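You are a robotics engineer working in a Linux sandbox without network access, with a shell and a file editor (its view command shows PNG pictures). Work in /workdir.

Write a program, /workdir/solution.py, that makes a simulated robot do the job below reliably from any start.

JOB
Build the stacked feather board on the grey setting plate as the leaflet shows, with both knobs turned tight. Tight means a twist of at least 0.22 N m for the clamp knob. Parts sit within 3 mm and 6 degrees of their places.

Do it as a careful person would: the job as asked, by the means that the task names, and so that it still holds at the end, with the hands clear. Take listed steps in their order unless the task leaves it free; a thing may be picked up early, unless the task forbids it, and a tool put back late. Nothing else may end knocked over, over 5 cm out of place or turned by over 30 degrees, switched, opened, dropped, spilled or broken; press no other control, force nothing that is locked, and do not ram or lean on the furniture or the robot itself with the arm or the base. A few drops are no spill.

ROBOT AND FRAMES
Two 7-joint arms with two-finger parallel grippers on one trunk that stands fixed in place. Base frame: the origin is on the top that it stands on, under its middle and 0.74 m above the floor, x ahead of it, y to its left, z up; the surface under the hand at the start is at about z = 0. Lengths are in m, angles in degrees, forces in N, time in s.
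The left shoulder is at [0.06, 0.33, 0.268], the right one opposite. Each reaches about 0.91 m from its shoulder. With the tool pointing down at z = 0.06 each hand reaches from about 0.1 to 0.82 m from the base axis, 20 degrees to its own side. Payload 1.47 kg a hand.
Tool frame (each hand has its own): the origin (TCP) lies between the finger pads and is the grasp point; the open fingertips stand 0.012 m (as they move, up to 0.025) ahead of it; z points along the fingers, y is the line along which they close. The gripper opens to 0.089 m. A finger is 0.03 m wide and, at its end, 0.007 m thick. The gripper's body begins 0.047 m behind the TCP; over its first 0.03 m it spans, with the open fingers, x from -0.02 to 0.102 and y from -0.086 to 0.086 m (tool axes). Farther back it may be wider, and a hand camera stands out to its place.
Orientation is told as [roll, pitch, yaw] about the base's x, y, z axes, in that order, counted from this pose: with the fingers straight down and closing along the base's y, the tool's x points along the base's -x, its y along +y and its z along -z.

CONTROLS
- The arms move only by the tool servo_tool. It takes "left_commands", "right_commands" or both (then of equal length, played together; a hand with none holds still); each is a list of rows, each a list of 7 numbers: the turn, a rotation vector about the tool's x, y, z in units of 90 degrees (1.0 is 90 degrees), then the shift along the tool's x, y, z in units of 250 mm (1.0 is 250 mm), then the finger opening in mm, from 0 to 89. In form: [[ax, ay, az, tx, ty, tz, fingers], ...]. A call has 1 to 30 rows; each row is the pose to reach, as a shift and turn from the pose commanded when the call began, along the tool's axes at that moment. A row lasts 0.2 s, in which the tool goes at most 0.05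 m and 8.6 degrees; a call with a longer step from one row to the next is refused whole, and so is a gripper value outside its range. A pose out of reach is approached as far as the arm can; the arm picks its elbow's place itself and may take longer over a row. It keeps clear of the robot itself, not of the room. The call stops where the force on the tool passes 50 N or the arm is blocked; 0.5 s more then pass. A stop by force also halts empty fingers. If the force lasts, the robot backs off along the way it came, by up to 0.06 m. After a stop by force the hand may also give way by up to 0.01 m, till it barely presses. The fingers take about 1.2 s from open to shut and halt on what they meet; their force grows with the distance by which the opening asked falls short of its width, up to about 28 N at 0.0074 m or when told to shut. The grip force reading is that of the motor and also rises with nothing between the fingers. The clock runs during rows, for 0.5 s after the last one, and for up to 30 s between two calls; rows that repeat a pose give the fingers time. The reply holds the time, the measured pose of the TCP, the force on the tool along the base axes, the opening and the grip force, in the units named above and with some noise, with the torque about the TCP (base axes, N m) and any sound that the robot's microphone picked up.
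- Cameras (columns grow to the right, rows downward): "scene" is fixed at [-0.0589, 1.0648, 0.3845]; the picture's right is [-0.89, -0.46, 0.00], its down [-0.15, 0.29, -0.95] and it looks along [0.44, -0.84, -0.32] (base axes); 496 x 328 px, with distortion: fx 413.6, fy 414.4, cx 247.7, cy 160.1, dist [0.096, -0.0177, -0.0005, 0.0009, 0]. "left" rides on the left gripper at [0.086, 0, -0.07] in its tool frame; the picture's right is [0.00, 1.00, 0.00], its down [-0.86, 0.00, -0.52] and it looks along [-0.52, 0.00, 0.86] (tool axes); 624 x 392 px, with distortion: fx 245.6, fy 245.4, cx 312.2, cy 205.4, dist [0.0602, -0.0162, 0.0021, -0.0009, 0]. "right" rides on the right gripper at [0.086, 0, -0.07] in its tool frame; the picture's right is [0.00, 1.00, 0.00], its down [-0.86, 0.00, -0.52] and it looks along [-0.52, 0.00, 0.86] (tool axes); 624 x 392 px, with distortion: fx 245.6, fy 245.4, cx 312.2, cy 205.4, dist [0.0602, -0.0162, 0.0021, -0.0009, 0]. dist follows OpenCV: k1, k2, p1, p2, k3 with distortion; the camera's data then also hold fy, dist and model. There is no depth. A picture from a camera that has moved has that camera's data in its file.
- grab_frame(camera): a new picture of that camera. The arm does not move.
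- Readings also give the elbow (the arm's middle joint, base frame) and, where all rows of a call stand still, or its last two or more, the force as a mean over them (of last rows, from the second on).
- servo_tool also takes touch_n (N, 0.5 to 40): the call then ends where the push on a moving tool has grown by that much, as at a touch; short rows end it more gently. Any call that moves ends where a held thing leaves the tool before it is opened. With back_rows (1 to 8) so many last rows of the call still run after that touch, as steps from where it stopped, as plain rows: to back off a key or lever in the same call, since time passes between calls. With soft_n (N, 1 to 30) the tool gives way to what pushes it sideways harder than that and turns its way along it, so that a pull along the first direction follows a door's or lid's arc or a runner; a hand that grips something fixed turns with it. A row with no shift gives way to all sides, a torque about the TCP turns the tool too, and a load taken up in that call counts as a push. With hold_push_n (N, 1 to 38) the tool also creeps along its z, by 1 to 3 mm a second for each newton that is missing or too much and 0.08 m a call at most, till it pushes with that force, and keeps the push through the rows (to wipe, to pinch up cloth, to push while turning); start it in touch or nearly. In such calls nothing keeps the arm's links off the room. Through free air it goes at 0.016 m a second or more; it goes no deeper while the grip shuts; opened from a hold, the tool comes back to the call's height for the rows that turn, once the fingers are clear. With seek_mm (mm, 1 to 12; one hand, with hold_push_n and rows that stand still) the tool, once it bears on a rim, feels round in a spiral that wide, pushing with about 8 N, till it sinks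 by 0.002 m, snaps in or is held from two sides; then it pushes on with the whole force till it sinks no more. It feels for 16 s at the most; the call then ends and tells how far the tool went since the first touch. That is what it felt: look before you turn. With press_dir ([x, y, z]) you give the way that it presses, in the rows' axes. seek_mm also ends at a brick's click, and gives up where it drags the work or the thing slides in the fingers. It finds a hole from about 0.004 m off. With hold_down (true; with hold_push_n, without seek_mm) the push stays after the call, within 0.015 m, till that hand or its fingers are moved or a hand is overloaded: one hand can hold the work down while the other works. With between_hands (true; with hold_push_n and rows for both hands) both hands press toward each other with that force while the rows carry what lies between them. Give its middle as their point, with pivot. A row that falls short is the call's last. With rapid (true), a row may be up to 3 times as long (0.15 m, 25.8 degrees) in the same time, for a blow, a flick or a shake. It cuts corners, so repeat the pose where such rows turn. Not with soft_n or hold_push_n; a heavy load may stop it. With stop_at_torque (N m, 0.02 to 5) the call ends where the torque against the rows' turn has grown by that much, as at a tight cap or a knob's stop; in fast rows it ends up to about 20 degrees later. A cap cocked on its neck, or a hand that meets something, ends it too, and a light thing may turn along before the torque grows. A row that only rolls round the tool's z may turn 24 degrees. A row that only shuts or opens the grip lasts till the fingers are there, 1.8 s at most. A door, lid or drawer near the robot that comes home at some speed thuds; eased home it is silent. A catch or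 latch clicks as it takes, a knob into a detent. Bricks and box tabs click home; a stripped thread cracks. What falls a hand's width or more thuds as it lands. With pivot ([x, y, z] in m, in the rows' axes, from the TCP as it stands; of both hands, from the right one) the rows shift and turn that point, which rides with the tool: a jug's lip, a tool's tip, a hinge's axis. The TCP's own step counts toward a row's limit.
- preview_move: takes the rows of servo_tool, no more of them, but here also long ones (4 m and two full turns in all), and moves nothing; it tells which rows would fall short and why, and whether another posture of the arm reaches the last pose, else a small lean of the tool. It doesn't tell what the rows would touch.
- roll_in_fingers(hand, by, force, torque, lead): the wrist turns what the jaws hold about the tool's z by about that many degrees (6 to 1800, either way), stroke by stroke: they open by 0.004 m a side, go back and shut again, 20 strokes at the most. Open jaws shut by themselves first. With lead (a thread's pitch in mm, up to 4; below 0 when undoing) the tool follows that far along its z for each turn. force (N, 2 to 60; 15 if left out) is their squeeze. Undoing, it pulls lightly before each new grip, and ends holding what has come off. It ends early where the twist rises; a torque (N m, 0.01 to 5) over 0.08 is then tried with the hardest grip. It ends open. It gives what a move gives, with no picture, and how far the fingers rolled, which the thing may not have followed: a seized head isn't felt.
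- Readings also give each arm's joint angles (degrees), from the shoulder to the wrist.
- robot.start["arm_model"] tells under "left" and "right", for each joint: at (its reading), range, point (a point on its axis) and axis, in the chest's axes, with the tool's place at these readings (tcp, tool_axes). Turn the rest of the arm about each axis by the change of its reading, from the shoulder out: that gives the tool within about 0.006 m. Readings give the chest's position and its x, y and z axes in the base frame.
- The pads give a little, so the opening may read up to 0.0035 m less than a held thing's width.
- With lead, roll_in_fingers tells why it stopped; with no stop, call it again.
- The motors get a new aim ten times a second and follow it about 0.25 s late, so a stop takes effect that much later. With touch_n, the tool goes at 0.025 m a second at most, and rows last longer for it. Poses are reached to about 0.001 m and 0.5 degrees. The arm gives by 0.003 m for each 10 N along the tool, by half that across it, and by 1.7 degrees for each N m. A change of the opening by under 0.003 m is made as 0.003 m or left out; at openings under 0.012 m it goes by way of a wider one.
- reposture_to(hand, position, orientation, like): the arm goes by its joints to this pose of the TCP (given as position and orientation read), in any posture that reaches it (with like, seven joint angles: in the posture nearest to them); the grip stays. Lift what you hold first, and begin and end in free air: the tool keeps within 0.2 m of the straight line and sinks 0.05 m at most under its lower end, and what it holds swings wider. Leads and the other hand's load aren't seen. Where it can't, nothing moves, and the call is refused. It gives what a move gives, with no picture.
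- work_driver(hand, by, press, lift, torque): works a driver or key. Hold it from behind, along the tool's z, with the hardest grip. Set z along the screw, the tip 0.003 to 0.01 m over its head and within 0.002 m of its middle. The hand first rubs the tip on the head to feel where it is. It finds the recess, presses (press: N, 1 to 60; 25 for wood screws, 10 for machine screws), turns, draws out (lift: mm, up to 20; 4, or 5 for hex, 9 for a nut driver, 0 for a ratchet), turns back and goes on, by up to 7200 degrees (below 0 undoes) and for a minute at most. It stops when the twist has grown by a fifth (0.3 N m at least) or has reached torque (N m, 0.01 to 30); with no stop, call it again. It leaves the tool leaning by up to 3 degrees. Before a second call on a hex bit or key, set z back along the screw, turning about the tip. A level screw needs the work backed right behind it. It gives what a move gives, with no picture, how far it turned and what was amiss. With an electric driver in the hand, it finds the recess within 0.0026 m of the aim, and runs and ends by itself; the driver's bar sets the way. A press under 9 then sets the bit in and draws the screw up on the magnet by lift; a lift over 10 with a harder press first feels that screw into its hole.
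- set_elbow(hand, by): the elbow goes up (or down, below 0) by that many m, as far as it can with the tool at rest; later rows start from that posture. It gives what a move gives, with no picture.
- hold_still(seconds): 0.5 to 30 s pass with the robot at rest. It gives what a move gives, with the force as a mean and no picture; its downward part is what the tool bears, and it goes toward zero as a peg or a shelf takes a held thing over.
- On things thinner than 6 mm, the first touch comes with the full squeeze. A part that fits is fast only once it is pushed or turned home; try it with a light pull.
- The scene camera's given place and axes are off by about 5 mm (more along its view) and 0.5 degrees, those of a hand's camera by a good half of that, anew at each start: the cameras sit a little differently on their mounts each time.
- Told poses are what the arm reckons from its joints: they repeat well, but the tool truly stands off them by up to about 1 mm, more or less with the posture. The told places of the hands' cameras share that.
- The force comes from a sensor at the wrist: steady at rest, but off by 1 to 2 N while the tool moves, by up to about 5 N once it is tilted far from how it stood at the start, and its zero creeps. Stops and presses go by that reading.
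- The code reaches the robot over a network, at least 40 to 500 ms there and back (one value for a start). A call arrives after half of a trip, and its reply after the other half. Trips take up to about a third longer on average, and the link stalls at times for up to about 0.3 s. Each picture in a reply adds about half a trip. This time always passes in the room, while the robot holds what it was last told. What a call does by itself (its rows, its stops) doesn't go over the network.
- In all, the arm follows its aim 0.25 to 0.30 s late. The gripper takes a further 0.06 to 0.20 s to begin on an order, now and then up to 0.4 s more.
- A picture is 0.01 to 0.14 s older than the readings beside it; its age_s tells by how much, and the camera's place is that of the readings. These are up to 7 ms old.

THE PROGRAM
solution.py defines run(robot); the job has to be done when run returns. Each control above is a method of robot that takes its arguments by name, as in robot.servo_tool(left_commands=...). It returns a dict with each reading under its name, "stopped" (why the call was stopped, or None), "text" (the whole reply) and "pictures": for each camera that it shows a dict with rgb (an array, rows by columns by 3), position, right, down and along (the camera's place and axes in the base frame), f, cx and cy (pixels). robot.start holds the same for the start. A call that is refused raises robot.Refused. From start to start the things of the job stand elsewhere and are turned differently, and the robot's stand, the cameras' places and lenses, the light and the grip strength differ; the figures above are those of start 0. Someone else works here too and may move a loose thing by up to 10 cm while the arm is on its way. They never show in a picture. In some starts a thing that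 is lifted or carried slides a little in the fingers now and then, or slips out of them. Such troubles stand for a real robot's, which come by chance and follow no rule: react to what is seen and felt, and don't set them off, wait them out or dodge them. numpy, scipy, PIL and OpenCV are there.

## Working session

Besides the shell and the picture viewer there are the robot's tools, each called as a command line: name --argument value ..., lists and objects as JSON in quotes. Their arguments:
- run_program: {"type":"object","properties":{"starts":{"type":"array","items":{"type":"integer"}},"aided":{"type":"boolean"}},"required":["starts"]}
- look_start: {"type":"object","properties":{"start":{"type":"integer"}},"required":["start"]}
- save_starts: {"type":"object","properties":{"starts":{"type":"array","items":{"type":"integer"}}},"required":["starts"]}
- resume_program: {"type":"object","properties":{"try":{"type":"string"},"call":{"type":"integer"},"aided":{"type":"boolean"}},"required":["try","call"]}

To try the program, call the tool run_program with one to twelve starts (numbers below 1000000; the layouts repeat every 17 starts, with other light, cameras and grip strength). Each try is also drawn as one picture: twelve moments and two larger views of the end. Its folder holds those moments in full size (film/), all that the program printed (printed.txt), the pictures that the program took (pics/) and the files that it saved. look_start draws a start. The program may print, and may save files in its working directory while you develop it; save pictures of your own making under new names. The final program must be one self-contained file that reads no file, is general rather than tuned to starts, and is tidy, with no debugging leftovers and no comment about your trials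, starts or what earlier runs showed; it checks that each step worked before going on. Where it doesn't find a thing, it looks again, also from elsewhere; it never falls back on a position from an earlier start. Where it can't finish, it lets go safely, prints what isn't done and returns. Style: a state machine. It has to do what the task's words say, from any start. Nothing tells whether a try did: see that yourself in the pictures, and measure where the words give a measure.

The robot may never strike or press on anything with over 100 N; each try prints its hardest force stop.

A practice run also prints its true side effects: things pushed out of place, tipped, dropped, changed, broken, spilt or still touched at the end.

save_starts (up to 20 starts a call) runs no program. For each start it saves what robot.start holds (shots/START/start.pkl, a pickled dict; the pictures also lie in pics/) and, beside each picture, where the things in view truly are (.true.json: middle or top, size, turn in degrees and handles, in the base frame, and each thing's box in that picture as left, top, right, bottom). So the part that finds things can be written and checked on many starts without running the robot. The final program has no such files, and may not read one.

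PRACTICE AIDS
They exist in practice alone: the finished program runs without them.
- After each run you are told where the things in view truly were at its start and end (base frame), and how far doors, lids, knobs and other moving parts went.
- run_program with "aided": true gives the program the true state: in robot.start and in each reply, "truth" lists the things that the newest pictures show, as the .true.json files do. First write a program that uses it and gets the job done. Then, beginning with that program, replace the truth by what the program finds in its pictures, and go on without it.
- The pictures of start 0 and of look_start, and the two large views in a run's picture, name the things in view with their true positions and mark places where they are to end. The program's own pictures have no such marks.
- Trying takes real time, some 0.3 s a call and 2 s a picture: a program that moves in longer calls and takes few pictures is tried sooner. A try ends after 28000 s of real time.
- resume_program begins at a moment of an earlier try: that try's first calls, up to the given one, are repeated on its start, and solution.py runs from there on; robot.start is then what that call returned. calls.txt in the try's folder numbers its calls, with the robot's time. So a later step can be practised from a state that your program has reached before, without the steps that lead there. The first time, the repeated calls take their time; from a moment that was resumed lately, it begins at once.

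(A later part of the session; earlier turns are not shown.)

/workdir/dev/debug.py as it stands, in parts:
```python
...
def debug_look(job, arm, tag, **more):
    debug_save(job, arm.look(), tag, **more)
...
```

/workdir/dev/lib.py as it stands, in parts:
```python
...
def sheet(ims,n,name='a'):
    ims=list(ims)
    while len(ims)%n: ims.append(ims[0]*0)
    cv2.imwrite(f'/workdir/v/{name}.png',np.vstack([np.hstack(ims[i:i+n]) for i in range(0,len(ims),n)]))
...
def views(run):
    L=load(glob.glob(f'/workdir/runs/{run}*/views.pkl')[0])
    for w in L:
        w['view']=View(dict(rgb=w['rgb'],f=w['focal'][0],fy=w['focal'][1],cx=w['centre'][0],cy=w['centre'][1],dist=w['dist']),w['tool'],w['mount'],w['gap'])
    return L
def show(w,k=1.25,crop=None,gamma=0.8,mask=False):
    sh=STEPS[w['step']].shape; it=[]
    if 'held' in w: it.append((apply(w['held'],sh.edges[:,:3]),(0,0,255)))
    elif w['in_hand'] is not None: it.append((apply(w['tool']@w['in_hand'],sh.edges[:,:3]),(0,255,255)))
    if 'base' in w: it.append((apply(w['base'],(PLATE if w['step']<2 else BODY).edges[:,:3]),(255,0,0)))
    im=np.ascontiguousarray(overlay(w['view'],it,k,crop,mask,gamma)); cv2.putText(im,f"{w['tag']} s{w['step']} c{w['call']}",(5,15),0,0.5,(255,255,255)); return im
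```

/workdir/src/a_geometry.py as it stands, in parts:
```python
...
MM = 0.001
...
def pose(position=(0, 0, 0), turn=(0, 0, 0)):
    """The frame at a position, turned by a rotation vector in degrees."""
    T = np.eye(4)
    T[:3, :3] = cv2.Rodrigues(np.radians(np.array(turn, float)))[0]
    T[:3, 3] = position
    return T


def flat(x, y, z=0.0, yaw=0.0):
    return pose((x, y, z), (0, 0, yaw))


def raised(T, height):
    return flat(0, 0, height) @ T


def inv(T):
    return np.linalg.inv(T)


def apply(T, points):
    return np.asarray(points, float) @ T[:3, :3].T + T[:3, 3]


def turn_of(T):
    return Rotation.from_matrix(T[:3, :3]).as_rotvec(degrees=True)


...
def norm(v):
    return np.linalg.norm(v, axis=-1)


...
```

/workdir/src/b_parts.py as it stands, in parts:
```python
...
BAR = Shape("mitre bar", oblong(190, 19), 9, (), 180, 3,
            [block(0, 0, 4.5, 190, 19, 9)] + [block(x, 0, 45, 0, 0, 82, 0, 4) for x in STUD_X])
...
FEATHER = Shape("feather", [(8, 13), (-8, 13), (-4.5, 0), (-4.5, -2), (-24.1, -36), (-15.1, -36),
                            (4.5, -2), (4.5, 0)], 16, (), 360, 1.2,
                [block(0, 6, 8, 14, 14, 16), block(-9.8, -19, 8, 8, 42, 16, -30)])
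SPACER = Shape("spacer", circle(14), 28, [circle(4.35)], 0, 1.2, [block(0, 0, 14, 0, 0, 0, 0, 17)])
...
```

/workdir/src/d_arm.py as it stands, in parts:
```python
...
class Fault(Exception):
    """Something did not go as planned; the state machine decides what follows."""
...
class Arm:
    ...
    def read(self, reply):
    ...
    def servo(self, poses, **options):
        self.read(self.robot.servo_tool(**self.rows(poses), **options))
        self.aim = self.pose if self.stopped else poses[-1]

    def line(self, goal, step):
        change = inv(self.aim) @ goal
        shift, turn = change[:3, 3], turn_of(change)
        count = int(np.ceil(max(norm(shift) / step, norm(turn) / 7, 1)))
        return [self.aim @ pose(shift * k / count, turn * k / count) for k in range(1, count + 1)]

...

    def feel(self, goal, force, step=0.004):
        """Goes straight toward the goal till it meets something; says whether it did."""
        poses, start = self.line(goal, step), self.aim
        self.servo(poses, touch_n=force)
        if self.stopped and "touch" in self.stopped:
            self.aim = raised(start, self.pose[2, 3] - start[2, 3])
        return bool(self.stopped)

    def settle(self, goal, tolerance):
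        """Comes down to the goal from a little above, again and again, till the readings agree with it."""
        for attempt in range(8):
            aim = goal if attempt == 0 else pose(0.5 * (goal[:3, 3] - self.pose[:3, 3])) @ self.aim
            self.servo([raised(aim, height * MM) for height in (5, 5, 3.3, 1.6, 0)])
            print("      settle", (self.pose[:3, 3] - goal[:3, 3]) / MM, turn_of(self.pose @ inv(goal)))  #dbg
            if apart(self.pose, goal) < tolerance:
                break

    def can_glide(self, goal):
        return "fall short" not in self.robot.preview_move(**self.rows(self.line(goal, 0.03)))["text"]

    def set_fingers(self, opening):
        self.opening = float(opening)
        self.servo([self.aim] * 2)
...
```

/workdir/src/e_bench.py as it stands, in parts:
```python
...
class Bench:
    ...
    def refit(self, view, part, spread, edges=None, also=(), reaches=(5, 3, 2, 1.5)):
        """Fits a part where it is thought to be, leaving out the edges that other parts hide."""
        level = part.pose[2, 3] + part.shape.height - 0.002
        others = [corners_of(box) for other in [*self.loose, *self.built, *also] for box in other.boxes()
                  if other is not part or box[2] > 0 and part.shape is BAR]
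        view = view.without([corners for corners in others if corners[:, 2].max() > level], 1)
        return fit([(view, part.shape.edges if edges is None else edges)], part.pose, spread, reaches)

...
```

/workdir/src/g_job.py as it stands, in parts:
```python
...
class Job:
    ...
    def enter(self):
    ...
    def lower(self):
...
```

```bash
cd /workdir && cat src/g_job.py; cat build.py dev/debug.py dev/lib.py
```

```text
# ------------------------------------------------------------------ the job

Step = collections.namedtuple("Step", "shape tier x")
STEPS = [Step(BAR, 0, 0),
         Step(BODY, 0, 0), *[Step(FEATHER, 0, x) for x in POCKET_X], *[Step(SPACER, 0, x) for x in STUD_X],
         Step(BODY, 1, 0), *[Step(FEATHER, 1, x) for x in POCKET_X], *[Step(KNOB, 1, x) for x in STUD_X]]
TIER_Z = (9 * MM, 56 * MM)

Plan = collections.namedtuple("Plan", "arm part grasp pick place target")


class Job:
    """The state machine. Each state is a method that returns the next one."""

    def __init__(self, robot):
        self.robot = robot
        self.arms = [Arm(robot, "left"), Arm(robot, "right")]
        self.crew, self.views, self.parked = [], [], set()
        self.plate = self.bench = self.plan = self.in_hand = None
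        self.placed, self.failed = {}, collections.Counter()

    def run(self, state):
        while state:
            debug_state(self, state)  #dbg
            state = state()

    # ---- where things belong

    @property
    def step(self):
        return next((step for step in STEPS if step not in self.placed), None)

    def seat(self, step):
        """The pose in which a step's part belongs, from the measured poses of the parts under it."""
        def under(other):
            return self.placed[other].pose if other in self.placed else self.seat(other)

        if step.shape is BAR:
            return self.plate @ GROOVE
        if step.shape is FEATHER:
            return under(Step(BODY, step.tier, 0)) @ flat(step.x * MM, -48.8 * MM, 3 * MM)
        on_body = 0 if step.shape is BODY else BODY.height
        return under(STEPS[0]) @ flat(step.x * MM, 0, TIER_Z[step.tier] + on_body)

    # ---- getting about

    def planner(self, arm, but=None, others_parked=False, more=()):
        if self.bench:
            boxes = self.bench.boxes(but)
        else:
            boxes = [block(0, 0, 0, 3000, 3000, 200), block(980, 0, 0, 1000, 3000, 480)]
        for other in self.arms:
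            if other is not arm:
                boxes = boxes + other.chain.column()
                if not others_parked:
                    T, links = other.chain.balls(other.joints)
                    boxes += [(pose(ball[:3]), np.zeros(3), ball[3])
                              for ball in [*links, *carried(T, hand_balls(89)[[0, 1, -4, -3, -24, -23]])]]
        return Planner(arm.chain, boxes + list(more))

    def travel(self, arm, joints, goal, make_room=True):
        """Takes an arm by its joints to a posture, after parking the other one."""
        for other in self.arms:
            if make_room and other is not arm and other not in self.parked:
                self.park(other)
        balls, held = hand_balls(round(arm.opening)), None
        if self.in_hand is not None and arm is self.plan.arm:
            held = self.plan.part
            balls = np.vstack([balls, load_balls(held.shape, self.in_hand)])
        stops = self.planner(arm, held).route(arm.joints, joints, balls)
        if stops is None:
            raise Fault(f"the {arm.hand} arm has no clear route")
        self.parked.discard(arm)
        for stop in stops[:-1]:
            arm.reposture(stop, arm.chain.forward(stop)[0])
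        arm.reposture(joints, goal)

    def park(self, arm):
        bearing = np.copysign(66, arm.chain.base[1])
        goal = flat(*arm.chain.base, 0.3, bearing) @ flat(0.28, 0, 0, 180) @ DOWN
        self.travel(arm, arm.chain.posture(goal, 0), goal, make_room=False)
        self.parked.add(arm)

    def look_from(self, arm, x, y, z, yaw):
        """A view from this place, or None where the arm cannot get there."""
        goal = flat(x, y, z, yaw) @ DOWN
        planner = self.planner(arm, others_parked=True)
        joints = planner.stance(goal) if planner.hand_gap(goal, hand_balls(89)) > 0.01 else None
        if joints is None:
            return None
        self.travel(arm, joints, goal)
        return arm.look()

    # ---- states: getting to know the bench

    def seek_plate(self):
        left, right = self.arms
        for arm, y, yaw in ((left, 0.17, 0), (left, 0.5, 0), (left, 0.3, 90), (right, -0.2, -20), (left, 0.62, 90)):
            view = self.look_from(arm, 0.3, y, 0.26, yaw)
            self.plate = find_plate([view]) if view else None
            if self.plate is not None:
                self.views.append((arm, view))
                return self.survey
        raise Fault("the setting plate is not in sight")

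    def survey(self):
        """Each arm that reaches the plate looks over its side of the bench and checks its camera on the plate."""
        x, y = self.plate[:2, 3]
        crew = [arm for arm in self.arms if norm(arm.chain.base - (x, y)) < 0.7]
        stations = [(y + dy, np.copysign(90, dy)) for dy in (0.3, 0.13, 0.01, -0.1, -0.27, -0.44)]
        for arm in crew:
            views = [self.look_from(arm, 0.34, station, 0.26, yaw) for station, yaw in stations
                     if arm is min(crew, key=lambda other: abs(other.chain.base[1] - station))]
            self.views += [(arm, view) for view in views if view]
            views = [self.look_from(arm, x + dx, y + dy, z, yaw) for dx, dy, z, yaw in (
                (0, -0.05, 0.2, -90), (0.03, 0, 0.15, 180), (0, 0.04, 0.17, 90), (0.03, -0.02, 0.2, 20),
                (0.02, -0.16, 0.18, 90))]
            views = [view for view in views if view] + [view for owner, view in self.views
                                                        if owner is arm and apart(view.camera, self.plate) < 0.3]
            mount, plate, match = calibrate(views, self.plate)
            print("calibrated", arm.hand, len(views), mount[:3, 3] / MM, plate[:2, 3] / MM, yaw_of(plate), match)  #dbg
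            if match > 0.7:
                arm.mount[:], self.plate = mount, plate
                self.crew.append(arm)
        self.bench = Bench([view for _, view in self.views], self.plate)
        print(collections.Counter(part.shape.name for part in self.bench.loose))  #dbg
        return self.choose

    # ---- states: fetching a part

    def placings(self, arm, step):
        """For each fitting grasp with which the arm can fit the step's part: grasp, reach and target."""
        planner, seat, found = self.planner(arm, others_parked=True), self.seat(step), []
        for hold in FITTING_GRASPS[step.shape]:
            options = []
            for turn in range(0, 360, step.shape.period or 360):
                target = seat @ flat(0, 0, 0, turn)
                reach = planner.reach(raised(target, LET_GO[step.shape]) @ hold.frame, hold.width + 6, 0.0015)
                if reach:
                    options.append((abs(reach.joints[6]), turn, reach, target))
            if options:
                found.append((hold, *min(options)[2:]))
        return found

    def choose(self):
        """Picks the part, the arm and the grasp for the next step."""
        step = self.step
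        if step is None:
            return self.finish
        plans = []
        for arm in self.crew:
            placings = self.placings(arm, step)
            for part in self.bench.loose:
                if part.shape is step.shape:
                    planner = self.planner(arm, part, True)
                    for hold, place, target in placings:
                        pick = planner.reach(part.pose @ hold.frame, hold.opening)
                        if pick:
                            cost = hold.cost + (arm in self.parked) + max(0, 1 - pick.gap / 0.01)
                            cost += abs(pick.joints[6] - place.joints[6]) / 500
                            plans.append((cost, Plan(arm, part, hold, pick, place, target)))
        if not plans:
            raise Fault("no direct plan")
        self.plan = min(plans, key=lambda pair: pair[0])[1]
        return self.approach

    def approach(self):
        """Looks at the part from just above it; it may have been moved since it was last seen."""
        arm, part, hold, pick, _, _ = self.plan
        print("  ", self.step[1:], part.shape.name, part.pose[:2, 3], arm.hand, pick.joints.round(), "gap", round(pick.gap / MM))  #dbg
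        self.travel(arm, pick.joints, pick.hover)
        arm.set_fingers(hold.opening)
        expected = part.pose
        if part not in self.bench.update(arm.look(), expected[:2, 3]):
            raise Fault(f"the {part.shape.name} is not where it was")
        return self.take

    def take(self):
        arm, part, hold = self.plan[:3]
        goal = part.pose @ hold.frame
        if not arm.can_glide(goal):
            raise Fault("out of reach")
        arm.glide(raised(goal, arm.aim[2, 3] - goal[2, 3]))
        arm.glide(raised(goal, 0.028))
        if arm.feel(goal, 4):
            raise Fault("the fingers met something")
        arm.set_fingers(0)
        print("   gap", arm.gap, (arm.pose[:3, 3] - goal[:3, 3]) / MM, arm.force)  #dbg
        self.in_hand = inv(hold.frame)
        self.in_hand = inv(raised(goal, arm.pose[2, 3] - goal[2, 3])) @ part.pose
        debug_look(self, arm, "grasped")  #dbg
        arm.glide(raised(arm.aim, self.plan.pick.hover[2, 3] - goal[2, 3]))
        return self.carry

    # ---- states: fitting a part

    def carry(self):
        arm, _, _, _, place, _ = self.plan
        self.travel(arm, place.joints, place.hover)
        print("   gap", arm.gap, arm.force, arm.moment)  #dbg
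        return self.line_up

    def line_up(self):
        arm, part, hold, _, place, target = self.plan
        step = self.step
        mouth = self.mouth(step) - target[2, 3]
        arm.glide(raised(target, mouth + 0.012) @ inv(self.in_hand))
        view = arm.look()
        held = Part(part.shape, view.tool @ self.in_hand)
        self.bench.loose.remove(part)
        result = self.bench.refit(view, held, (2, 2, 0, 0, 0, 3 if part.shape.period else 0))
        print("   held", (inv(held.pose) @ result.pose)[:3, 3] / MM, turn_of(inv(held.pose) @ result.pose), result[1:])  #dbg
        held.pose = result.pose
        self.in_hand = inv(view.tool) @ held.pose
        if step.shape is BAR or step == Step(BODY, 0, 0):
            base = self.bench.plate
            result = self.bench.refit(view, base, (1, 1, 0, 0, 0, 0.5), plate_edges(view, base.pose), [held])
        else:
            base = self.placed[Step(BODY, step.tier - (step.shape is BODY), 0)]
            result = self.bench.refit(view, base, (1, 1, 0, 0, 0, 0.5), None, [held])
        print("   base", (inv(base.pose) @ result.pose)[:3, 3] / MM, turn_of(inv(base.pose) @ result.pose), result[1:])  #dbg
        debug_save(self, view, "lineup", held=held.pose, base=result.pose)  #dbg
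        target = result.pose @ inv(base.pose) @ target
        self.plan = self.plan._replace(target=target)
        return self.enter

    def mouth(self, step):
        """The height at which the underside of a step's part enters its place."""
        seat = self.seat(step)[2, 3]
        return {BAR: seat + BAR.height, FEATHER: seat + FEATHER.height}.get(step.shape, GROOVE[2, 3] + STUD_TOP)

    def enter(self):
        arm, part, hold, _, place, target = self.plan
        mouth = raised(target, self.mouth(self.step) - target[2, 3])
        for dx, dy in ((0, 0), (0.6, 0), (-0.6, 0), (0, 0.6), (0, -0.6), (0.6, 0.6), (-0.6, -0.6), (0.6, -0.6), (-0.6, 0.6)):
            goal = mouth @ flat(dx * MM, dy * MM) @ inv(self.in_hand)
            arm.settle(raised(goal, 0.0018), 0.25 * MM)
            before = arm.force
            touched = arm.feel(raised(arm.aim, -0.005), 2, 0.0013)
            print("   enter", dx, dy, (arm.pose[:3, 3] - goal[:3, 3]) / MM, arm.force - before, arm.stopped)  #dbg
            debug_look(self, arm, "entered")  #dbg
            if not touched:
                return self.lower
        raise Fault("it does not go in")

    def lower(self):
        arm, part, hold, _, place, target = self.plan
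        goal = raised(target, LET_GO[part.shape]) @ inv(self.in_hand)
        arm.feel(raised(arm.aim, goal[2, 3] - arm.pose[2, 3]), 6)
        print("   lowered", (arm.pose[:3, 3] - goal[:3, 3]) / MM, arm.force, arm.stopped)  #dbg
        arm.set_fingers(hold.width + 6)
        self.in_hand = None
        arm.glide(raised(arm.aim, 0.02), 0.01)
        arm.glide(raised(arm.aim, place.hover[2, 3] - arm.aim[2, 3]))
        return self.check

    def check(self):
        arm, part, hold, _, place, target = self.plan
        step = self.step
        part.pose = target if part.shape is FEATHER else self.seat(step)
        view = arm.look()
        result = self.bench.refit(view, part, (2, 2, 0, 0, 0, 2 if part.shape.period else 0))
        print("   check", (inv(part.pose) @ result.pose)[:3, 3] / MM, turn_of(inv(part.pose) @ result.pose), result[1:])  #dbg
        debug_save(self, view, "check", held=result.pose)  #dbg
        part.pose = result.pose
        self.placed[step] = part
        self.bench.built.append(part)
        return self.choose

    def finish(self):
        return None


LET_GO = {BAR: 6.5 * MM, BODY: 0.5 * MM, FEATHER: 0.5 * MM, SPACER: 0.5 * MM, KNOB: 14 * MM}


def run(robot):
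    job = Job(robot)
    job.run(job.seek_plate)
"""build.py final | dev [stop=N] [resume=RUN:CALL] [state=NAME] [extra=FILE]"""
import glob,sys,base64,zlib,os
src=''.join(open(f).read() for f in sorted(glob.glob('/workdir/src/[a-z]_*.py')))
opt=dict(a.split('=') for a in sys.argv[2:])
if sys.argv[1]=='final':
    src=''.join(l for l in src.splitlines(True) if not l.rstrip().endswith('#dbg'))
else:
    if 'stop' in opt: src+=f"\nSTOP_AT={opt['stop']}\n"
    if 'state' in opt: src+=f"\nRESUME_STATE={opt['state']!r}\n"
    if 'resume' in opt:
        r,c=opt['resume'].split(':'); f=glob.glob(f'/workdir/runs/{r}*/state_{c}.pkl')[0]
        src+='\nRESUME=%r\n'%base64.b64encode(zlib.compress(open(f,'rb').read(),9)).decode()
    src+=open('/workdir/dev/debug.py').read()
    if 'extra' in opt: src+=open(opt['extra']).read()
open('/workdir/solution.py','w').write(src); compile(src,'solution.py','exec'); print(len(src.splitlines()),'lines')


import pickle, os, sys, traceback
np.set_printoptions(precision=2, suppress=True, linewidth=200)
CALLS = [0]; SAVED = []; STOP_AT = globals().get('STOP_AT')
SHAPES = {s.name: s for s in (PLATE, BAR, BODY, FEATHER, SPACER, KNOB)}
Shape.__reduce__ = lambda s: (shape_named, (s.name,))
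def shape_named(n): return SHAPES[n]
class Counting:
    def __init__(s, r): s.r = r; s.start = r.start; s.Refused = r.Refused; s.last = r.start
    def __getattr__(s, n):
        f = getattr(s.r, n)
        def g(**k):
            CALLS[0] += 1
            out = f(**k)
            if 't' in out: s.last = out
            return out
        return g
class P(pickle.Pickler):
    def persistent_id(s, o):
        if isinstance(o, Counting): return 'robot'
        if isinstance(o, Shape): return 'shape:' + o.name
        if isinstance(o, type) and globals().get(o.__name__) is o and o.__module__ == Job.__module__: return 'class:' + o.__name__
def debug_state(job, state):
    n = state.__name__
    if n in ('choose', 'line_up', 'screw') or n.startswith('recover'):
        print(f'[{n} call {CALLS[0]} t {job.robot.last["t"]:.0f}]')
        v = job.views; job.views = []
        with open(f'state_{CALLS[0]}.pkl', 'wb') as f: P(f).dump((job, n, CALLS[0]))
        job.views = v
    if STOP_AT and n == 'choose' and len(job.placed) >= STOP_AT: raise SystemExit
def debug_save(job, view, tag, **more):
    SAVED.append(dict(tag=tag, call=CALLS[0], step=STEPS.index(job.step) if job.step else -1, rgb=view.rgb.astype(np.uint8), focal=view.focal, centre=view.centre, dist=view.dist, tool=view.tool, mount=view.mount.copy(), gap=job.plan.arm.gap if job.plan else 89,
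        in_hand=job.in_hand, target=job.plan.target if job.plan else None, built=[(p.shape.name, p.pose) for p in job.bench.built], loose=[(p.shape.name, p.pose) for p in job.bench.loose], plate=job.plate, **more))
def debug_look(job, arm, tag, **more):
    debug_save(job, arm.look(), tag, **more)
def run(robot):
    robot = Counting(robot)
    try:
        if globals().get('RESUME'):
            class U(pickle.Unpickler):
                def persistent_load(s, k): return robot if k == 'robot' else SHAPES[k[6:]] if k.startswith('shape:') else globals()[k[6:]]
            import io, base64, zlib
            job, n, CALLS[0] = U(io.BytesIO(zlib.decompress(base64.b64decode(RESUME)))).load()
            job.run(getattr(job, globals().get('RESUME_STATE') or n))
        else:
            job = Job(robot); job.run(job.seek_plate)
    except SystemExit: pass
    except Exception: traceback.print_exc(file=sys.stdout)
    pickle.dump(SAVED, open('views.pkl', 'wb'))
import glob,pickle,json,time,sys
exec(''.join(open(f).read() for f in sorted(glob.glob('/workdir/src/[a-z]_*.py'))))
np.set_printoptions(precision=3,suppress=True,linewidth=170)
def load(f): return pickle.load(open(f,'rb'))
_a=np.radians(31.1); CAM=np.eye(4); CAM[:3,:3]=np.array([[0,1,0],[-np.cos(_a),0,-np.sin(_a)],[-np.sin(_a),0,np.cos(_a)]]).T; CAM[:3,3]=[0.086,0,-0.07]
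def mkview(p,g=88.8): return View(p,camera_frame(p)@inv(CAM),CAM,g)
OFF={'feather':(-0.008,-0.0115),'feather board body':(0,-0.0065),'clamp knob':(0.002,0),'spacer':(0,0),'mitre bar':(0,0)}
SH={'feather':FEATHER,'feather board body':BODY,'clamp knob':KNOB,'spacer':SPACER,'mitre bar':BAR}
def true_pose(t): return flat(t['centre'][0],t['centre'][1],t['foot_top_z'][0],t['yaw'])@flat(-OFF[t['name']][0],-OFF[t['name']][1])
def overlay(v,items,k=2.0,crop=None,mask=False,gamma=1.0):
    im=v.rgb[...,::-1].copy()
    if mask: im[v.hidden>0]=im[v.hidden>0]*0.7+[40,0,40]
    im=cv2.resize((255*(im/255)**gamma).clip(0,255).astype(np.uint8),None,fx=k,fy=k,interpolation=cv2.INTER_CUBIC)
    for P,col in items:
        for u in v.project(P): cv2.circle(im,tuple(int(x) for x in ((u+0.5)*k-0.5)*16),12,col,-1,cv2.LINE_AA,4)
    if crop: im=im[int(crop[1]*k):int(crop[3]*k),int(crop[0]*k):int(crop[2]*k)]
    return im[::-1,::-1]
def sheet(ims,n,name='a'):
    ims=list(ims)
    while len(ims)%n: ims.append(ims[0]*0)
    cv2.imwrite(f'/workdir/v/{name}.png',np.vstack([np.hstack(ims[i:i+n]) for i in range(0,len(ims),n)]))
class Fake:
    def __init__(s,start): s.start=start
def survey(s):
    d=load(sorted(glob.glob(f'/workdir/runs/00[789]_start{s}/survey.pkl'))[-1])
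    arms={h:Arm(Fake(d['start']),h) for h in ('left','right')}
    truth={}
    for w in d['views']:
        arms[w['hand']].pose=w['pose']; w['view']=arms[w['hand']].view_of(w['pic'])
    for t in sum([w['truth'] or [] for w in d['views']],list(d['start'].get('truth',[]))):
        truth[(t['name'],tuple(np.round(t['centre'],3)))]=t
    return d,arms,list(truth.values())
SN={s.name:s for s in (PLATE,BAR,BODY,FEATHER,SPACER,KNOB)}
def views(run):
    L=load(glob.glob(f'/workdir/runs/{run}*/views.pkl')[0])
    for w in L:
        w['view']=View(dict(rgb=w['rgb'],f=w['focal'][0],fy=w['focal'][1],cx=w['centre'][0],cy=w['centre'][1],dist=w['dist']),w['tool'],w['mount'],w['gap'])
    return L
def show(w,k=1.25,crop=None,gamma=0.8,mask=False):
    sh=STEPS[w['step']].shape; it=[]
    if 'held' in w: it.append((apply(w['held'],sh.edges[:,:3]),(0,0,255)))
    elif w['in_hand'] is not None: it.append((apply(w['tool']@w['in_hand'],sh.edges[:,:3]),(0,255,255)))
    if 'base' in w: it.append((apply(w['base'],(PLATE if w['step']<2 else BODY).edges[:,:3]),(255,0,0)))
    im=np.ascontiguousarray(overlay(w['view'],it,k,crop,mask,gamma)); cv2.putText(im,f"{w['tag']} s{w['step']} c{w['call']}",(5,15),0,0.5,(255,255,255)); return im
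```

View /workdir/start0/pics/000_scene.png

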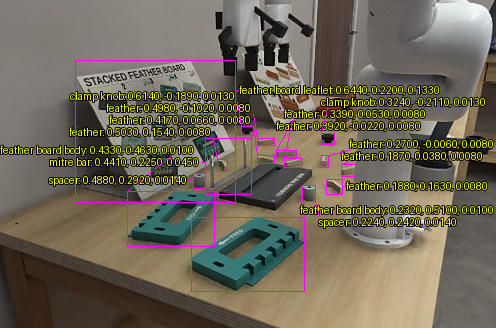

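```bash
cd /workdir && ls runs | tail -5; cat runs/010*/printed.txt | cut -c1-220 | head -70; cd dev && OMP_NUM_THREADS=1 python -c "
from lib import *
L=views('010')
print([(w['tag'],w['call']) for w in L])
sheet([show(w,1.25) for w in L[:4]],2)
"
```

```text
009_start14
009_start15
009_start16
009_start9
010_start0
calibrated left 9 [ 86.52  -4.21 -66.88] [334.66 220.01] -89.93913388368058 0.9718789944610141
calibrated right 5 [ 84.41  -1.8  -68.43] [334.89 219.88] -90.09607812118108 0.9716981132075472
Counter({'feather': 10, 'body': 2, 'spacer': 2, 'mitre bar': 1, 'knob': 1})
[choose call 33 t 58]
   (0, 0) mitre bar [0.44 0.23] right [ 57.  54.  -0.  46.  -0.  80. -32.] gap 7
   see mitre bar [0.44 0.23] d 1.4 seen 0.97 match 0.98
   gap 18.9 [-0.15 -0.18 -0.5 ] [-0.4   0.13  0.3 ]
   gap 18.9 [-0.5  0.2 -1.6] [-0.01 -0.06 -0.01]
[line_up call 44 t 89]
   held [ 1.2  -0.15  0.  ] [-0.    0.    0.64] (np.float64(0.4588235294117647), np.float64(0.5512820512820513))
   base [ 0.13 -0.02  0.  ] [ 0.    0.   -0.04] (np.float64(0.38481675392670156), np.float64(0.7891156462585034))
      settle [-0.04 -0.12 -0.1 ] [ 0.1   0.2  -0.03]
   enter 0 0 [ 0.06 -0.02  0.3 ] [ 0.5 -0.5  0.8] stopped in row 4 (right hand): the force on the tool changed by as much as was asked; the commanded pose now lies on the row's line, as far along as the tool got
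      settle [-0.04  0.28 -0.1 ] [-0.2  -0.1  -0.03]
      settle [-0.14  0.08  0.1 ] [-0.3  -0.1  -0.03]
   enter 0.6 0 [-0.04  0.18 -0.  ] [0.4 0.4 0.6] stopped in row 4 (right hand): the force on the tool changed by as much as was asked; the commanded pose now lies on the row's line, as far along as the tool got
      settle [-0.14 -0.52 -0.5 ] [ 0.1  -0.    0.07]
      settle [-0.14 -0.22 -0.3 ] [ 0.1  -0.    0.07]
      settle [0.46 0.38 0.4 ] [ 0.1  -0.1   0.07]
      settle [-0.24  0.08 -0.2 ] [ 0.1  -0.1   0.07]
      settle [-0.04 -0.02 -0.2 ] [ 0.1  -0.    0.07]
   enter -0.6 0 [ 0.16  0.48 -1.8 ] [ 0.   0.9 -0.7] stopped in row 4 (right hand): the force on the tool changed by as much as was asked; the commanded pose now lies on the row's line, as far along as the tool got
      settle [-0.34 -0.82  1.4 ] [ 0.2  -0.1  -0.43]
      settle [ 0.06 -0.52 -0.  ] [ 0.2  -0.1  -0.43]
      settle [-0.04 -0.52 -0.2 ] [ 0.1  -0.1  -0.43]
      settle [-0.44  0.68  0.3 ] [ 0.2  -0.1  -0.43]
      settle [-0.04 -0.22  0.1 ] [ 0.2  -0.1  -0.43]
   enter 0 0.6 [ 0.26 -0.12  0.1 ] [-0.3 -0.3  0.4] stopped in row 4 (right hand): the force on the tool changed by as much as was asked; the commanded pose now lies on the row's line, as far along as the tool got
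      settle [-0.14  0.48 -0.2 ] [ 0.2  -0.1   0.07]
      settle [ 0.06 -0.32  0.4 ] [ 0.2  -0.    0.07]
      settle [0.26 0.08 0.1 ] [ 0.2  -0.1   0.07]
      settle [0.16 0.08 0.3 ] [ 0.2  -0.1   0.07]
   enter 0 -0.6 [ 0.06  0.48 -0.1 ] [-0.6 -0.7  2.9] stopped in row 4 (right hand): the force on the tool changed by as much as was asked; the commanded pose now lies on the row's line, as far along as the tool got
      settle [-0.34  0.08 -0.3 ] [-0.3   0.1   0.07]
      settle [-0.24  0.18 -0.  ] [-0.3   0.1   0.07]
      settle [0.56 0.08 0.1 ] [-0.3   0.1   0.07]
      settle [ 0.36  0.08 -0.1 ] [-0.3   0.1   0.07]
      settle [-0.24 -0.52  0.2 ] [-0.3   0.1   0.07]
      settle [-0.24 -0.42  0.4 ] [-0.3   0.1   0.07]
      settle [-0.24  0.38 -0.5 ] [-0.3   0.1   0.07]
      settle [ 0.06 -0.12 -0.  ] [-0.3   0.1   0.07]
   enter 0.6 0.6 [-0.24 -0.02 -0.  ] [-0.4  0.   0.2] stopped in row 4 (right hand): the force on the tool changed by as much as was asked; the commanded pose now lies on the row's line, as far along as the tool got
      settle [-0.14 -0.12 -0.2 ] [-0.1  -0.3   0.07]
   enter -0.6 -0.6 [0.06 0.18 0.4 ] [ 0.1 -0.1  0. ] stopped in row 3 (right hand): the force on the tool changed by as much as was asked; the commanded pose now lies on the row's line, as far along as the tool got
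      settle [ 0.06 -0.32 -0.4 ] [0.21 0.4  0.07]
      settle [ 0.36 -0.22  0.2 ] [0.21 0.4  0.07]
      settle [ 0.36 -0.02  0.2 ] [0.21 0.4  0.07]
      settle [ 0.16 -0.12 -0.  ] [0.21 0.4  0.07]
   enter 0.6 -0.6 [ 0.36  0.48 -0.2 ] [-0.1 -0.9  1.9] stopped in row 4 (right hand): the force on the tool changed by as much as was asked; the commanded pose now lies on the row's line, as far along as the tool got
      settle [-0.54 -0.32  0.1 ] [-0.3  -0.2  -0.33]
      settle [-0.54 -0.02  0.2 ] [-0.3  -0.2  -0.33]
      settle [-0.14  0.08 -0.2 ] [-0.3  -0.2  -0.33]
   enter -0.6 0.6 [ 0.16  0.08 -0.1 ] [-0.6 -0.2  0. ] stopped in row 4 (right hand): the force on the tool changed by as much as was asked; the commanded pose now lies on the row's line, as far along as the tool got
Traceback (most recent call last):
  File "solution.py", line 1192, in run
    job = Job(robot); job.run(job.seek_plate)
                      ~~~~~~~^^^^^^^^^^^^^^^^
  File "solution.py", line 889, in run
    state = state()
  File "solution.py", line 1108, in enter
    raise Fault("it does not go in")
<run_path>.Fault: it does not go in
[('grasped', 42), ('lineup', 46), ('entered', 49), ('entered', 53), ('entered', 60), ('entered', 67), ('entered', 73), ('entered', 83), ('entered', 86), ('entered', 92), ('entered', 97)]
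```

View /workdir/v/a.png

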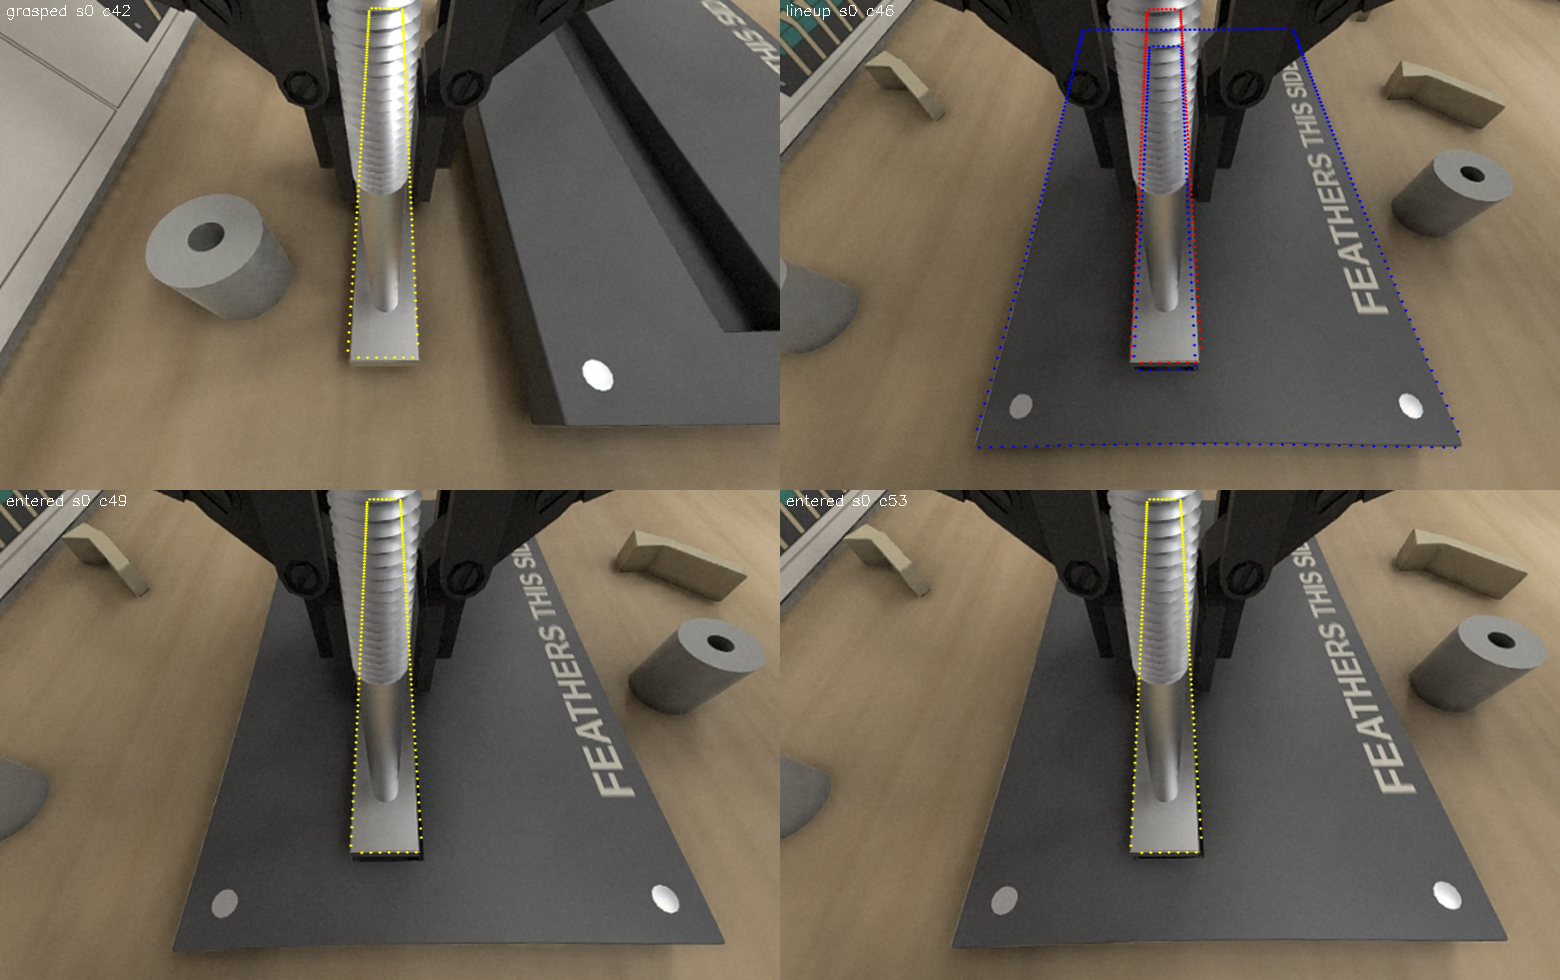

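```bash
cd /workdir && python - <<'E'
import re
p='src/d_arm.py'; s=open(p).read()
a=s.index('    def feel(self'); b=s.index('    def can_glide')
s=s[:a]+'''    def feel(self, goal, force, step=0.004):
        """Goes straight toward the goal till it meets something; says whether it did."""
        way = [self.aim] + self.line(goal, 0.0002)
        self.servo(self.line(goal, step), touch_n=force)
        if self.stopped and "row's line" in self.stopped:
            self.aim = min(way, key=lambda T: norm(T[:3, 3] - self.pose[:3, 3]))
        return bool(self.stopped)

    def miss(self, goal, point):
        """How far a point of the tool's frame lies from where the goal would have it."""
        return apply(self.pose, point) - apply(goal, point)

    def settle(self, goal, point, tolerance):
        """Comes down to the goal from a little above, again and again, till the point is where it should be."""
        for attempt in range(8):
            aim = goal if attempt == 0 else pose(-0.5 * self.miss(goal, point)) @ self.aim
            self.servo([raised(aim, height * MM) for height in (5, 5, 3.3, 1.6, 0)])
            print("      settle", self.miss(goal, point) / MM, turn_of(self.pose @ inv(goal)))  #dbg
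            if norm(self.miss(goal, point)[:2]) < tolerance:
                break

'''+s[b:]
open(p,'w').write(s)
p='src/g_job.py'; s=open(p).read()
s=s.replace("        self.in_hand = inv(hold.frame)\n","")
s=s.replace("""        result = self.bench.refit(view, held, (2, 2, 0, 0, 0, 3 if part.shape.period else 0))""","""        result = self.bench.refit(view, held, (2, 2, 0, 0, 0, {BAR: 0, SPACER: 0}.get(part.shape, 3)), None, [held])""")
a=s.index('    def enter(self'); b=s.index('    def lower(self')
s=s[:a]+'''    def enter(self):
        arm, part, hold, _, place, target = self.plan
        mouth = raised(target, self.mouth(self.step) - target[2, 3])
        lead = {BAR: (np.copysign(0.095, hold.frame[0, 3]), 0, 0), FEATHER: (0, 0.0065, 0)}.get(part.shape, (0, 0, 0))
        tilt = pose(lead, (0, 2 * np.sign(lead[0]), 0)) @ inv(pose(lead))
        point = apply(self.in_hand, lead)
        for dx, dy in ((0, 0), (0.6, 0), (-0.6, 0), (0, 0.6), (0, -0.6), (0.6, 0.6), (-0.6, -0.6), (0.6, -0.6), (-0.6, 0.6)):
            goal = mouth @ flat(dx * MM, dy * MM) @ tilt @ inv(self.in_hand)
            arm.settle(raised(goal, 0.0018), point, 0.25 * MM)
            before = arm.force
            touched = arm.feel(raised(arm.aim, -0.006), 2, 0.0013)
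            print("   enter", dx, dy, arm.miss(goal, point) / MM, arm.force - before, touched)  #dbg
            debug_look(self, arm, "entered")  #dbg
            if not touched:
                arm.feel(arm.aim @ self.in_hand @ inv(tilt) @ flat(0, 0, 0.002) @ inv(self.in_hand), 6) if part.shape is BAR else 0
                return self.lower
        raise Fault("it does not go in")

'''+s[b:]
s=s.replace("arm.force, arm.stopped)  #dbg","arm.force, bool(arm.stopped))  #dbg")
open(p,'w').write(s)
E
python build.py dev stop=7
```

```text
1202 lines
```

run_program --starts '[0]' --aided true

```text
start 0: the program ran to its end; ended at 331 s after 221 calls; force stops 0; side effects: none; picture: runs/011_start0/film.png
truly, at the start (base frame, m): mitre bar middle [0.441, 0.225, 0.045], turned -91.0 degrees; feather board body middle [0.232, 0.51, 0.01], turned -99.0 degrees; feather middle [0.392, -0.022, 0.008], turned 152.0 degrees; feather middle [0.503, 0.154, 0.008], turned -108.0 degrees; feather middle [0.339, 0.053, 0.008], turned -179.0 degrees; feather middle [0.188, 0.163, 0.008], turned -107.0 degrees; feather board body middle [0.433, 0.463, 0.01], turned 103.0 degrees; feather middle [0.417, 0.066, 0.008], turned -73.0 degrees; feather middle [0.187, 0.038, 0.008], turned 179.0 degrees; feather middle [0.27, -0.006, 0.008], turned 37.0 degrees; feather middle [0.498, -0.102, 0.008], turned 166.0 degrees; spacer middle [0.224, 0.242, 0.014], turned -171.0 degrees; spacer middle [0.488, 0.292, 0.014], turned -143.0 degrees; clamp knob middle [0.324, -0.211, 0.013], turned 79.0 degrees; clamp knob middle [0.614, -0.189, 0.013], turned 53.0 degrees; feather board leaflet middle [0.644, 0.22, 0.133], turned -90.0 degrees
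truly, at the end (base frame, m): mitre bar middle [0.35, 0.22, 0.053], turned -90.0 degrees; feather board body middle [0.34, 0.219, 0.028], turned -89.0 degrees; feather middle [0.392, -0.022, 0.008], turned 152.0 degrees; feather middle [0.286, 0.249, 0.029], turned -88.0 degrees; feather middle [0.288, 0.153, 0.029], turned -88.0 degrees; feather middle [0.286, 0.282, 0.029], turned -90.0 degrees; feather board body middle [0.433, 0.463, 0.01], turned 103.0 degrees; feather middle [0.055, -0.098, 0.008], turned 60.0 degrees; feather middle [0.286, 0.216, 0.029], turned -87.0 degrees; feather middle [0.287, 0.184, 0.029], turned -87.0 degrees; feather middle [0.27, -0.006, 0.008], turned 37.0 degrees; feather middle [0.498, -0.102, 0.008], turned 166.0 degrees; spacer middle [0.224, 0.242, 0.014], turned -171.0 degrees; spacer middle [0.488, 0.292, 0.014], turned -143.0 degrees; clamp knob middle [0.324, -0.211, 0.013], turned 79.0 degrees; clamp knob middle [0.614, -0.189, 0.013], turned 53.0 degrees
.39] (np.float64(0.2846153846153846), np.float64(0.6756756756756757))
   base [-0.06 -0.94  0.  ] [0.   0.   0.31] (np.float64(0.6224299065420561), np.float64(0.5045045045045045))
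      settle [-0.46 -0.1   0.41] [-0.09 -0.18 -0.2 ]
      settle [-0.36 -0.4  -0.29] [-0.09 -0.18 -0.2 ]
      settle [ 0.04 -0.3   0.31] [-0.09 -0.18 -0.2 ]
      settle [ 0.84  0.2  -0.69] [-0.09 -0.18 -0.2 ]
      settle [ 0.04 -0.2   0.01] [-0.09 -0.18 -0.2 ]
   enter 0 0 [ 0.54 -0.2  -3.89] [0.5 0.1 0.9] False
   lowered [-0.21  0.66  0.3 ] [ 1.5 -0.3  0.7] False
   check [-0.2 -0.2  0. ] [0.   0.   2.89] (np.float64(0.6923076923076923), np.float64(1.0))
[choose call 174 t 268]
   (0, 40.0) feather [0.18 0.03] left [ 65. -28.  -0. 153.   0.  55. -56.] gap 38
   see feather [0.18 0.03] d 0.3 seen 1.00 match 0.98
   new feather [0.33 0.04]
   gap 8.1 [ 0.4  -0.01  0.24] [0.27 0.18 0.6 ]
   gap 8.1 [0.4 0.1 0.6] [ 0.    0.06 -0.01]
[line_up call 185 t 284]
   held [-0.07  0.49  0.  ] [ 0.   0.  -2.2] (np.float64(0.2846153846153846), np.float64(0.5675675675675675))
   base [-0.27 -1.05  0.  ] [0.  0.  0.3] (np.float64(0.594392523364486), np.float64(0.4748427672955975))
      settle [ 0.37 -0.02 -0.02] [-0.27  0.14  0.2 ]
      settle [ 0.37  0.08 -0.22] [-0.27  0.14  0.2 ]
      settle [0.27 0.08 0.48] [-0.27  0.14  0.2 ]
      settle [-0.13 -0.22  0.08] [-0.27  0.14  0.2 ]
      settle [-0.43 -0.42  0.28] [-0.27  0.14  0.2 ]
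      settle [ 0.07  0.08 -0.12] [-0.27  0.14  0.2 ]
   enter 0 0 [ 0.17  0.18 -4.22] [ 0.2 -0.1 -0.3] False
   lowered [ 0.3   0.01 -0.3 ] [0.8 0.3 0.9] False
   check [0.42 0.07 0.  ] [0.  0.  2.3] (np.float64(0.7), np.float64(0.989010989010989))
[choose call 200 t 303]
   (0, 72.0) feather [0.33 0.04] left [ 43. -11.   0. 139.   0.  52. -75.] gap 18
   see feather [0.33 0.04] d 0.3 seen 1.00 match 0.98
   new feather [ 0.49 -0.11]
   gap 8.1 [0.53 0.   0.44] [0.53 0.28 1.16]
   gap 8.1 [0.7 0.3 1.1] [-0.03  0.11  0.  ]
[line_up call 211 t 320]
   held [-0.13  0.13  0.  ] [ 0.   -0.   -1.57] (np.float64(0.27692307692307694), np.float64(0.6666666666666666))
   base [ 0.48 -1.24  0.  ] [0.   0.   0.49] (np.float64(0.5514018691588785), np.float64(0.7186440677966102))
      settle [-0.1  -0.14 -0.04] [ 0.04 -0.13 -0.07]
   enter 0 0 [ 0.1   0.06 -3.94] [-0.2  0.2 -0.5] False
   lowered [-0.26  0.38 -0.2 ] [0.6 0.  1. ] False
   check [ 0.15 -0.17  0.  ] [0.   0.   1.43] (np.float64(0.6923076923076923), np.float64(0.9888888888888889))
[choose call 221 t 331]
```

```bash
cd /workdir && sed 's/np.float64//g' runs/011*/printed.txt | grep -v settle | cut -c1-170 | head -60; cd dev && OMP_NUM_THREADS=1 python -c "
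from lib import *
L=views('011')
L=[w for w in L if w['step'] in (1,3)]
print([(w['tag'],w['call']) for w in L])
sheet([show(w,1.25,mask=True) for w in L if w['tag'] in ('lineup','check')],2)
"
```

```text
calibrated left 9 [ 86.93  -3.34 -66.86] [334.56 220.04] -89.91810913725348 0.9727195225916454
calibrated right 5 [ 84.5   -2.04 -68.21] [334.76 219.6 ] -90.05006958649933 0.9283464566929134
Counter({'feather': 10, 'body': 2, 'spacer': 2, 'mitre bar': 1, 'knob': 1})
[choose call 33 t 59]
   (0, 0) mitre bar [0.44 0.23] right [ 57.  54.  -0.  46.  -0.  80. -32.] gap 7
   see mitre bar [0.44 0.23] d 1.1 seen 0.94 match 0.98
   gap 18.9 [-0.07 -0.32 -0.2 ] [-0.15 -0.03 -0.11]
   gap 18.9 [-0.3  0.1 -1.5] [ 0.03 -0.04 -0.02]
[line_up call 44 t 89]
   held [1.22 0.29 0.  ] [ 0. -0.  0.] ((0.22941176470588234), (0.5384615384615384))
   base [0.02 0.03 0.  ] [ 0.    0.   -0.17] ((0.387434554973822), (0.6959459459459459))
   enter 0 0 [-0.18 -0.31 -4.29] [ 0.2 -0.1  0.6] False
   lowered [0.04 0.1  0.2 ] [-0.9  1.  -1.5] False
   check [ 0.35 -0.12  0.  ] [0.   0.   0.27] ((1.0), (0.8705882352941177))
[choose call 55 t 101]
   (0, 0) body [0.24 0.51] left [-51. -47.   0. 165.   0.  63.  30.] gap 41
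   see body [0.24 0.51] d 0.3 seen 0.96 match 0.96
   new body [0.43 0.46]
   gap 32.699999999999996 [-0.04  0.04 -0.59] [ 0.47 -0.1   0.99]
   gap 32.699999999999996 [ 0.3  0.1 -1.9] [-0.04  0.11 -0.01]
[line_up call 67 t 120]
   held [-0.35  0.08  0.  ] [-0.    0.   -0.13] ((0.6056074766355141), (0.5802469135802469))
   base [ 0.  -0.1  0. ] [0.   0.   0.08] ((0.23298429319371727), (0.550561797752809))
   enter 0 0 [-0.01  0.11 -4.16] [-0.6  0.  -0.4] False
   lowered [-0.26  0.22 -0.2 ] [ 0.5  0.  -1.4] False
   check [ 0.16 -1.15  0.  ] [0.   0.   0.28] ((0.8672897196261682), (0.9525862068965517))
[choose call 77 t 134]
   (0, -56.0) feather [0.2  0.15] left [ 10. -73.  38. 167.  36.  83. -28.] gap 35
   see feather [0.2  0.15] d 0.3 seen 1.00 match 0.96
   gap 8.1 [ 0.41 -0.02  0.04] [0.56 0.33 0.91]
   gap 8.1 [0.7 0.  0.4] [0.  0.1 0. ]
[line_up call 88 t 154]
   held [ 0.77 -0.03  0.  ] [-0.    0.    0.86] ((0.2692307692307692), (0.6))
   base [0.56 0.58 0.  ] [ 0.   0.  -0.3] ((0.4766355140186916), (0.6235294117647059))
   enter 0 0 [ 0.06  0.08 -1.49] [-0.3 -0.2  0.5] True
   enter 0.6 0 [ 0.56  0.08 -1.39] [ 0.   0.1 -0.5] True
   enter -0.6 0 [0.76 0.18 0.01] [0.1 0.2 0.8] True
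   enter 0 0.6 [ 0.26 -0.02 -1.49] [ 0.2 -0.3  0.6] True
   enter 0 -0.6 [-0.54  0.38 -3.59] [ 0.9 -0.4  0.1] False
   lowered [-0.85 -0.14 -0.7 ] [0.9 0.2 0.9] False
   check [-0.67 -0.67  0.  ] [ 0.    0.   -0.59] ((0.6692307692307692), (0.9885057471264368))
[choose call 122 t 199]
   (0, -24.0) feather [0.51 0.14] left [ 21.   3.   0. 124.   0.  54. -26.] gap 25
   see feather [0.51 0.14] d 0.6 seen 1.00 match 0.96
   new feather [ 0.38 -0.03]
   gap 8.1 [ 0.46  0.33 -0.16] [0.74 0.04 0.68]
   gap 8.1 [0.7 0.1 0.6] [ 0.01  0.09 -0.01]
[line_up call 133 t 215]
   held [0.03 0.65 0.  ] [-0.   -0.   -1.45] ((0.2692307692307692), (0.6857142857142857))
   base [ 0.41 -0.26  0.  ] [0.   0.   0.04] ((0.5813084112149532), (0.5659163987138264))
   enter 0 0 [ 0.3   0.13 -1.56] [ 0.3 -0.2 -0.5] True
   enter 0.6 0 [ 0.5  -0.07 -1.66] [0.1 0.5 0. ] True
   enter -0.6 0 [ 0.15  0.41 -4.1 ] [ 0.1 -1.   0.4] False
   lowered [0.37 0.86 0.1 ] [0.3 0.1 0.2] False
   check [-0.63 -0.12  0.  ] [0.   0.   1.36] ((0.6923076923076923), (0.9777777777777777))
[choose call 149 t 233]
   (0, 8.0) feather [0.43 0.06] left [ 37.  -3.   0. 130.   0.  53.  25.] gap 12
   see feather [0.43 0.06] d 0.3 seen 1.00 match 0.98
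   gap 8.1 [-0.03 -0.19  0.24] [0.53 0.13 0.31]
   gap 8.1 [ 0.7  0.  -0.1] [ 0.01  0.09 -0.01]
[('grasped', 65), ('lineup', 69), ('entered', 72), ('check', 77), ('grasped', 131), ('lineup', 135), ('entered', 138), ('entered', 141), ('entered', 144), ('check', 149)]
```

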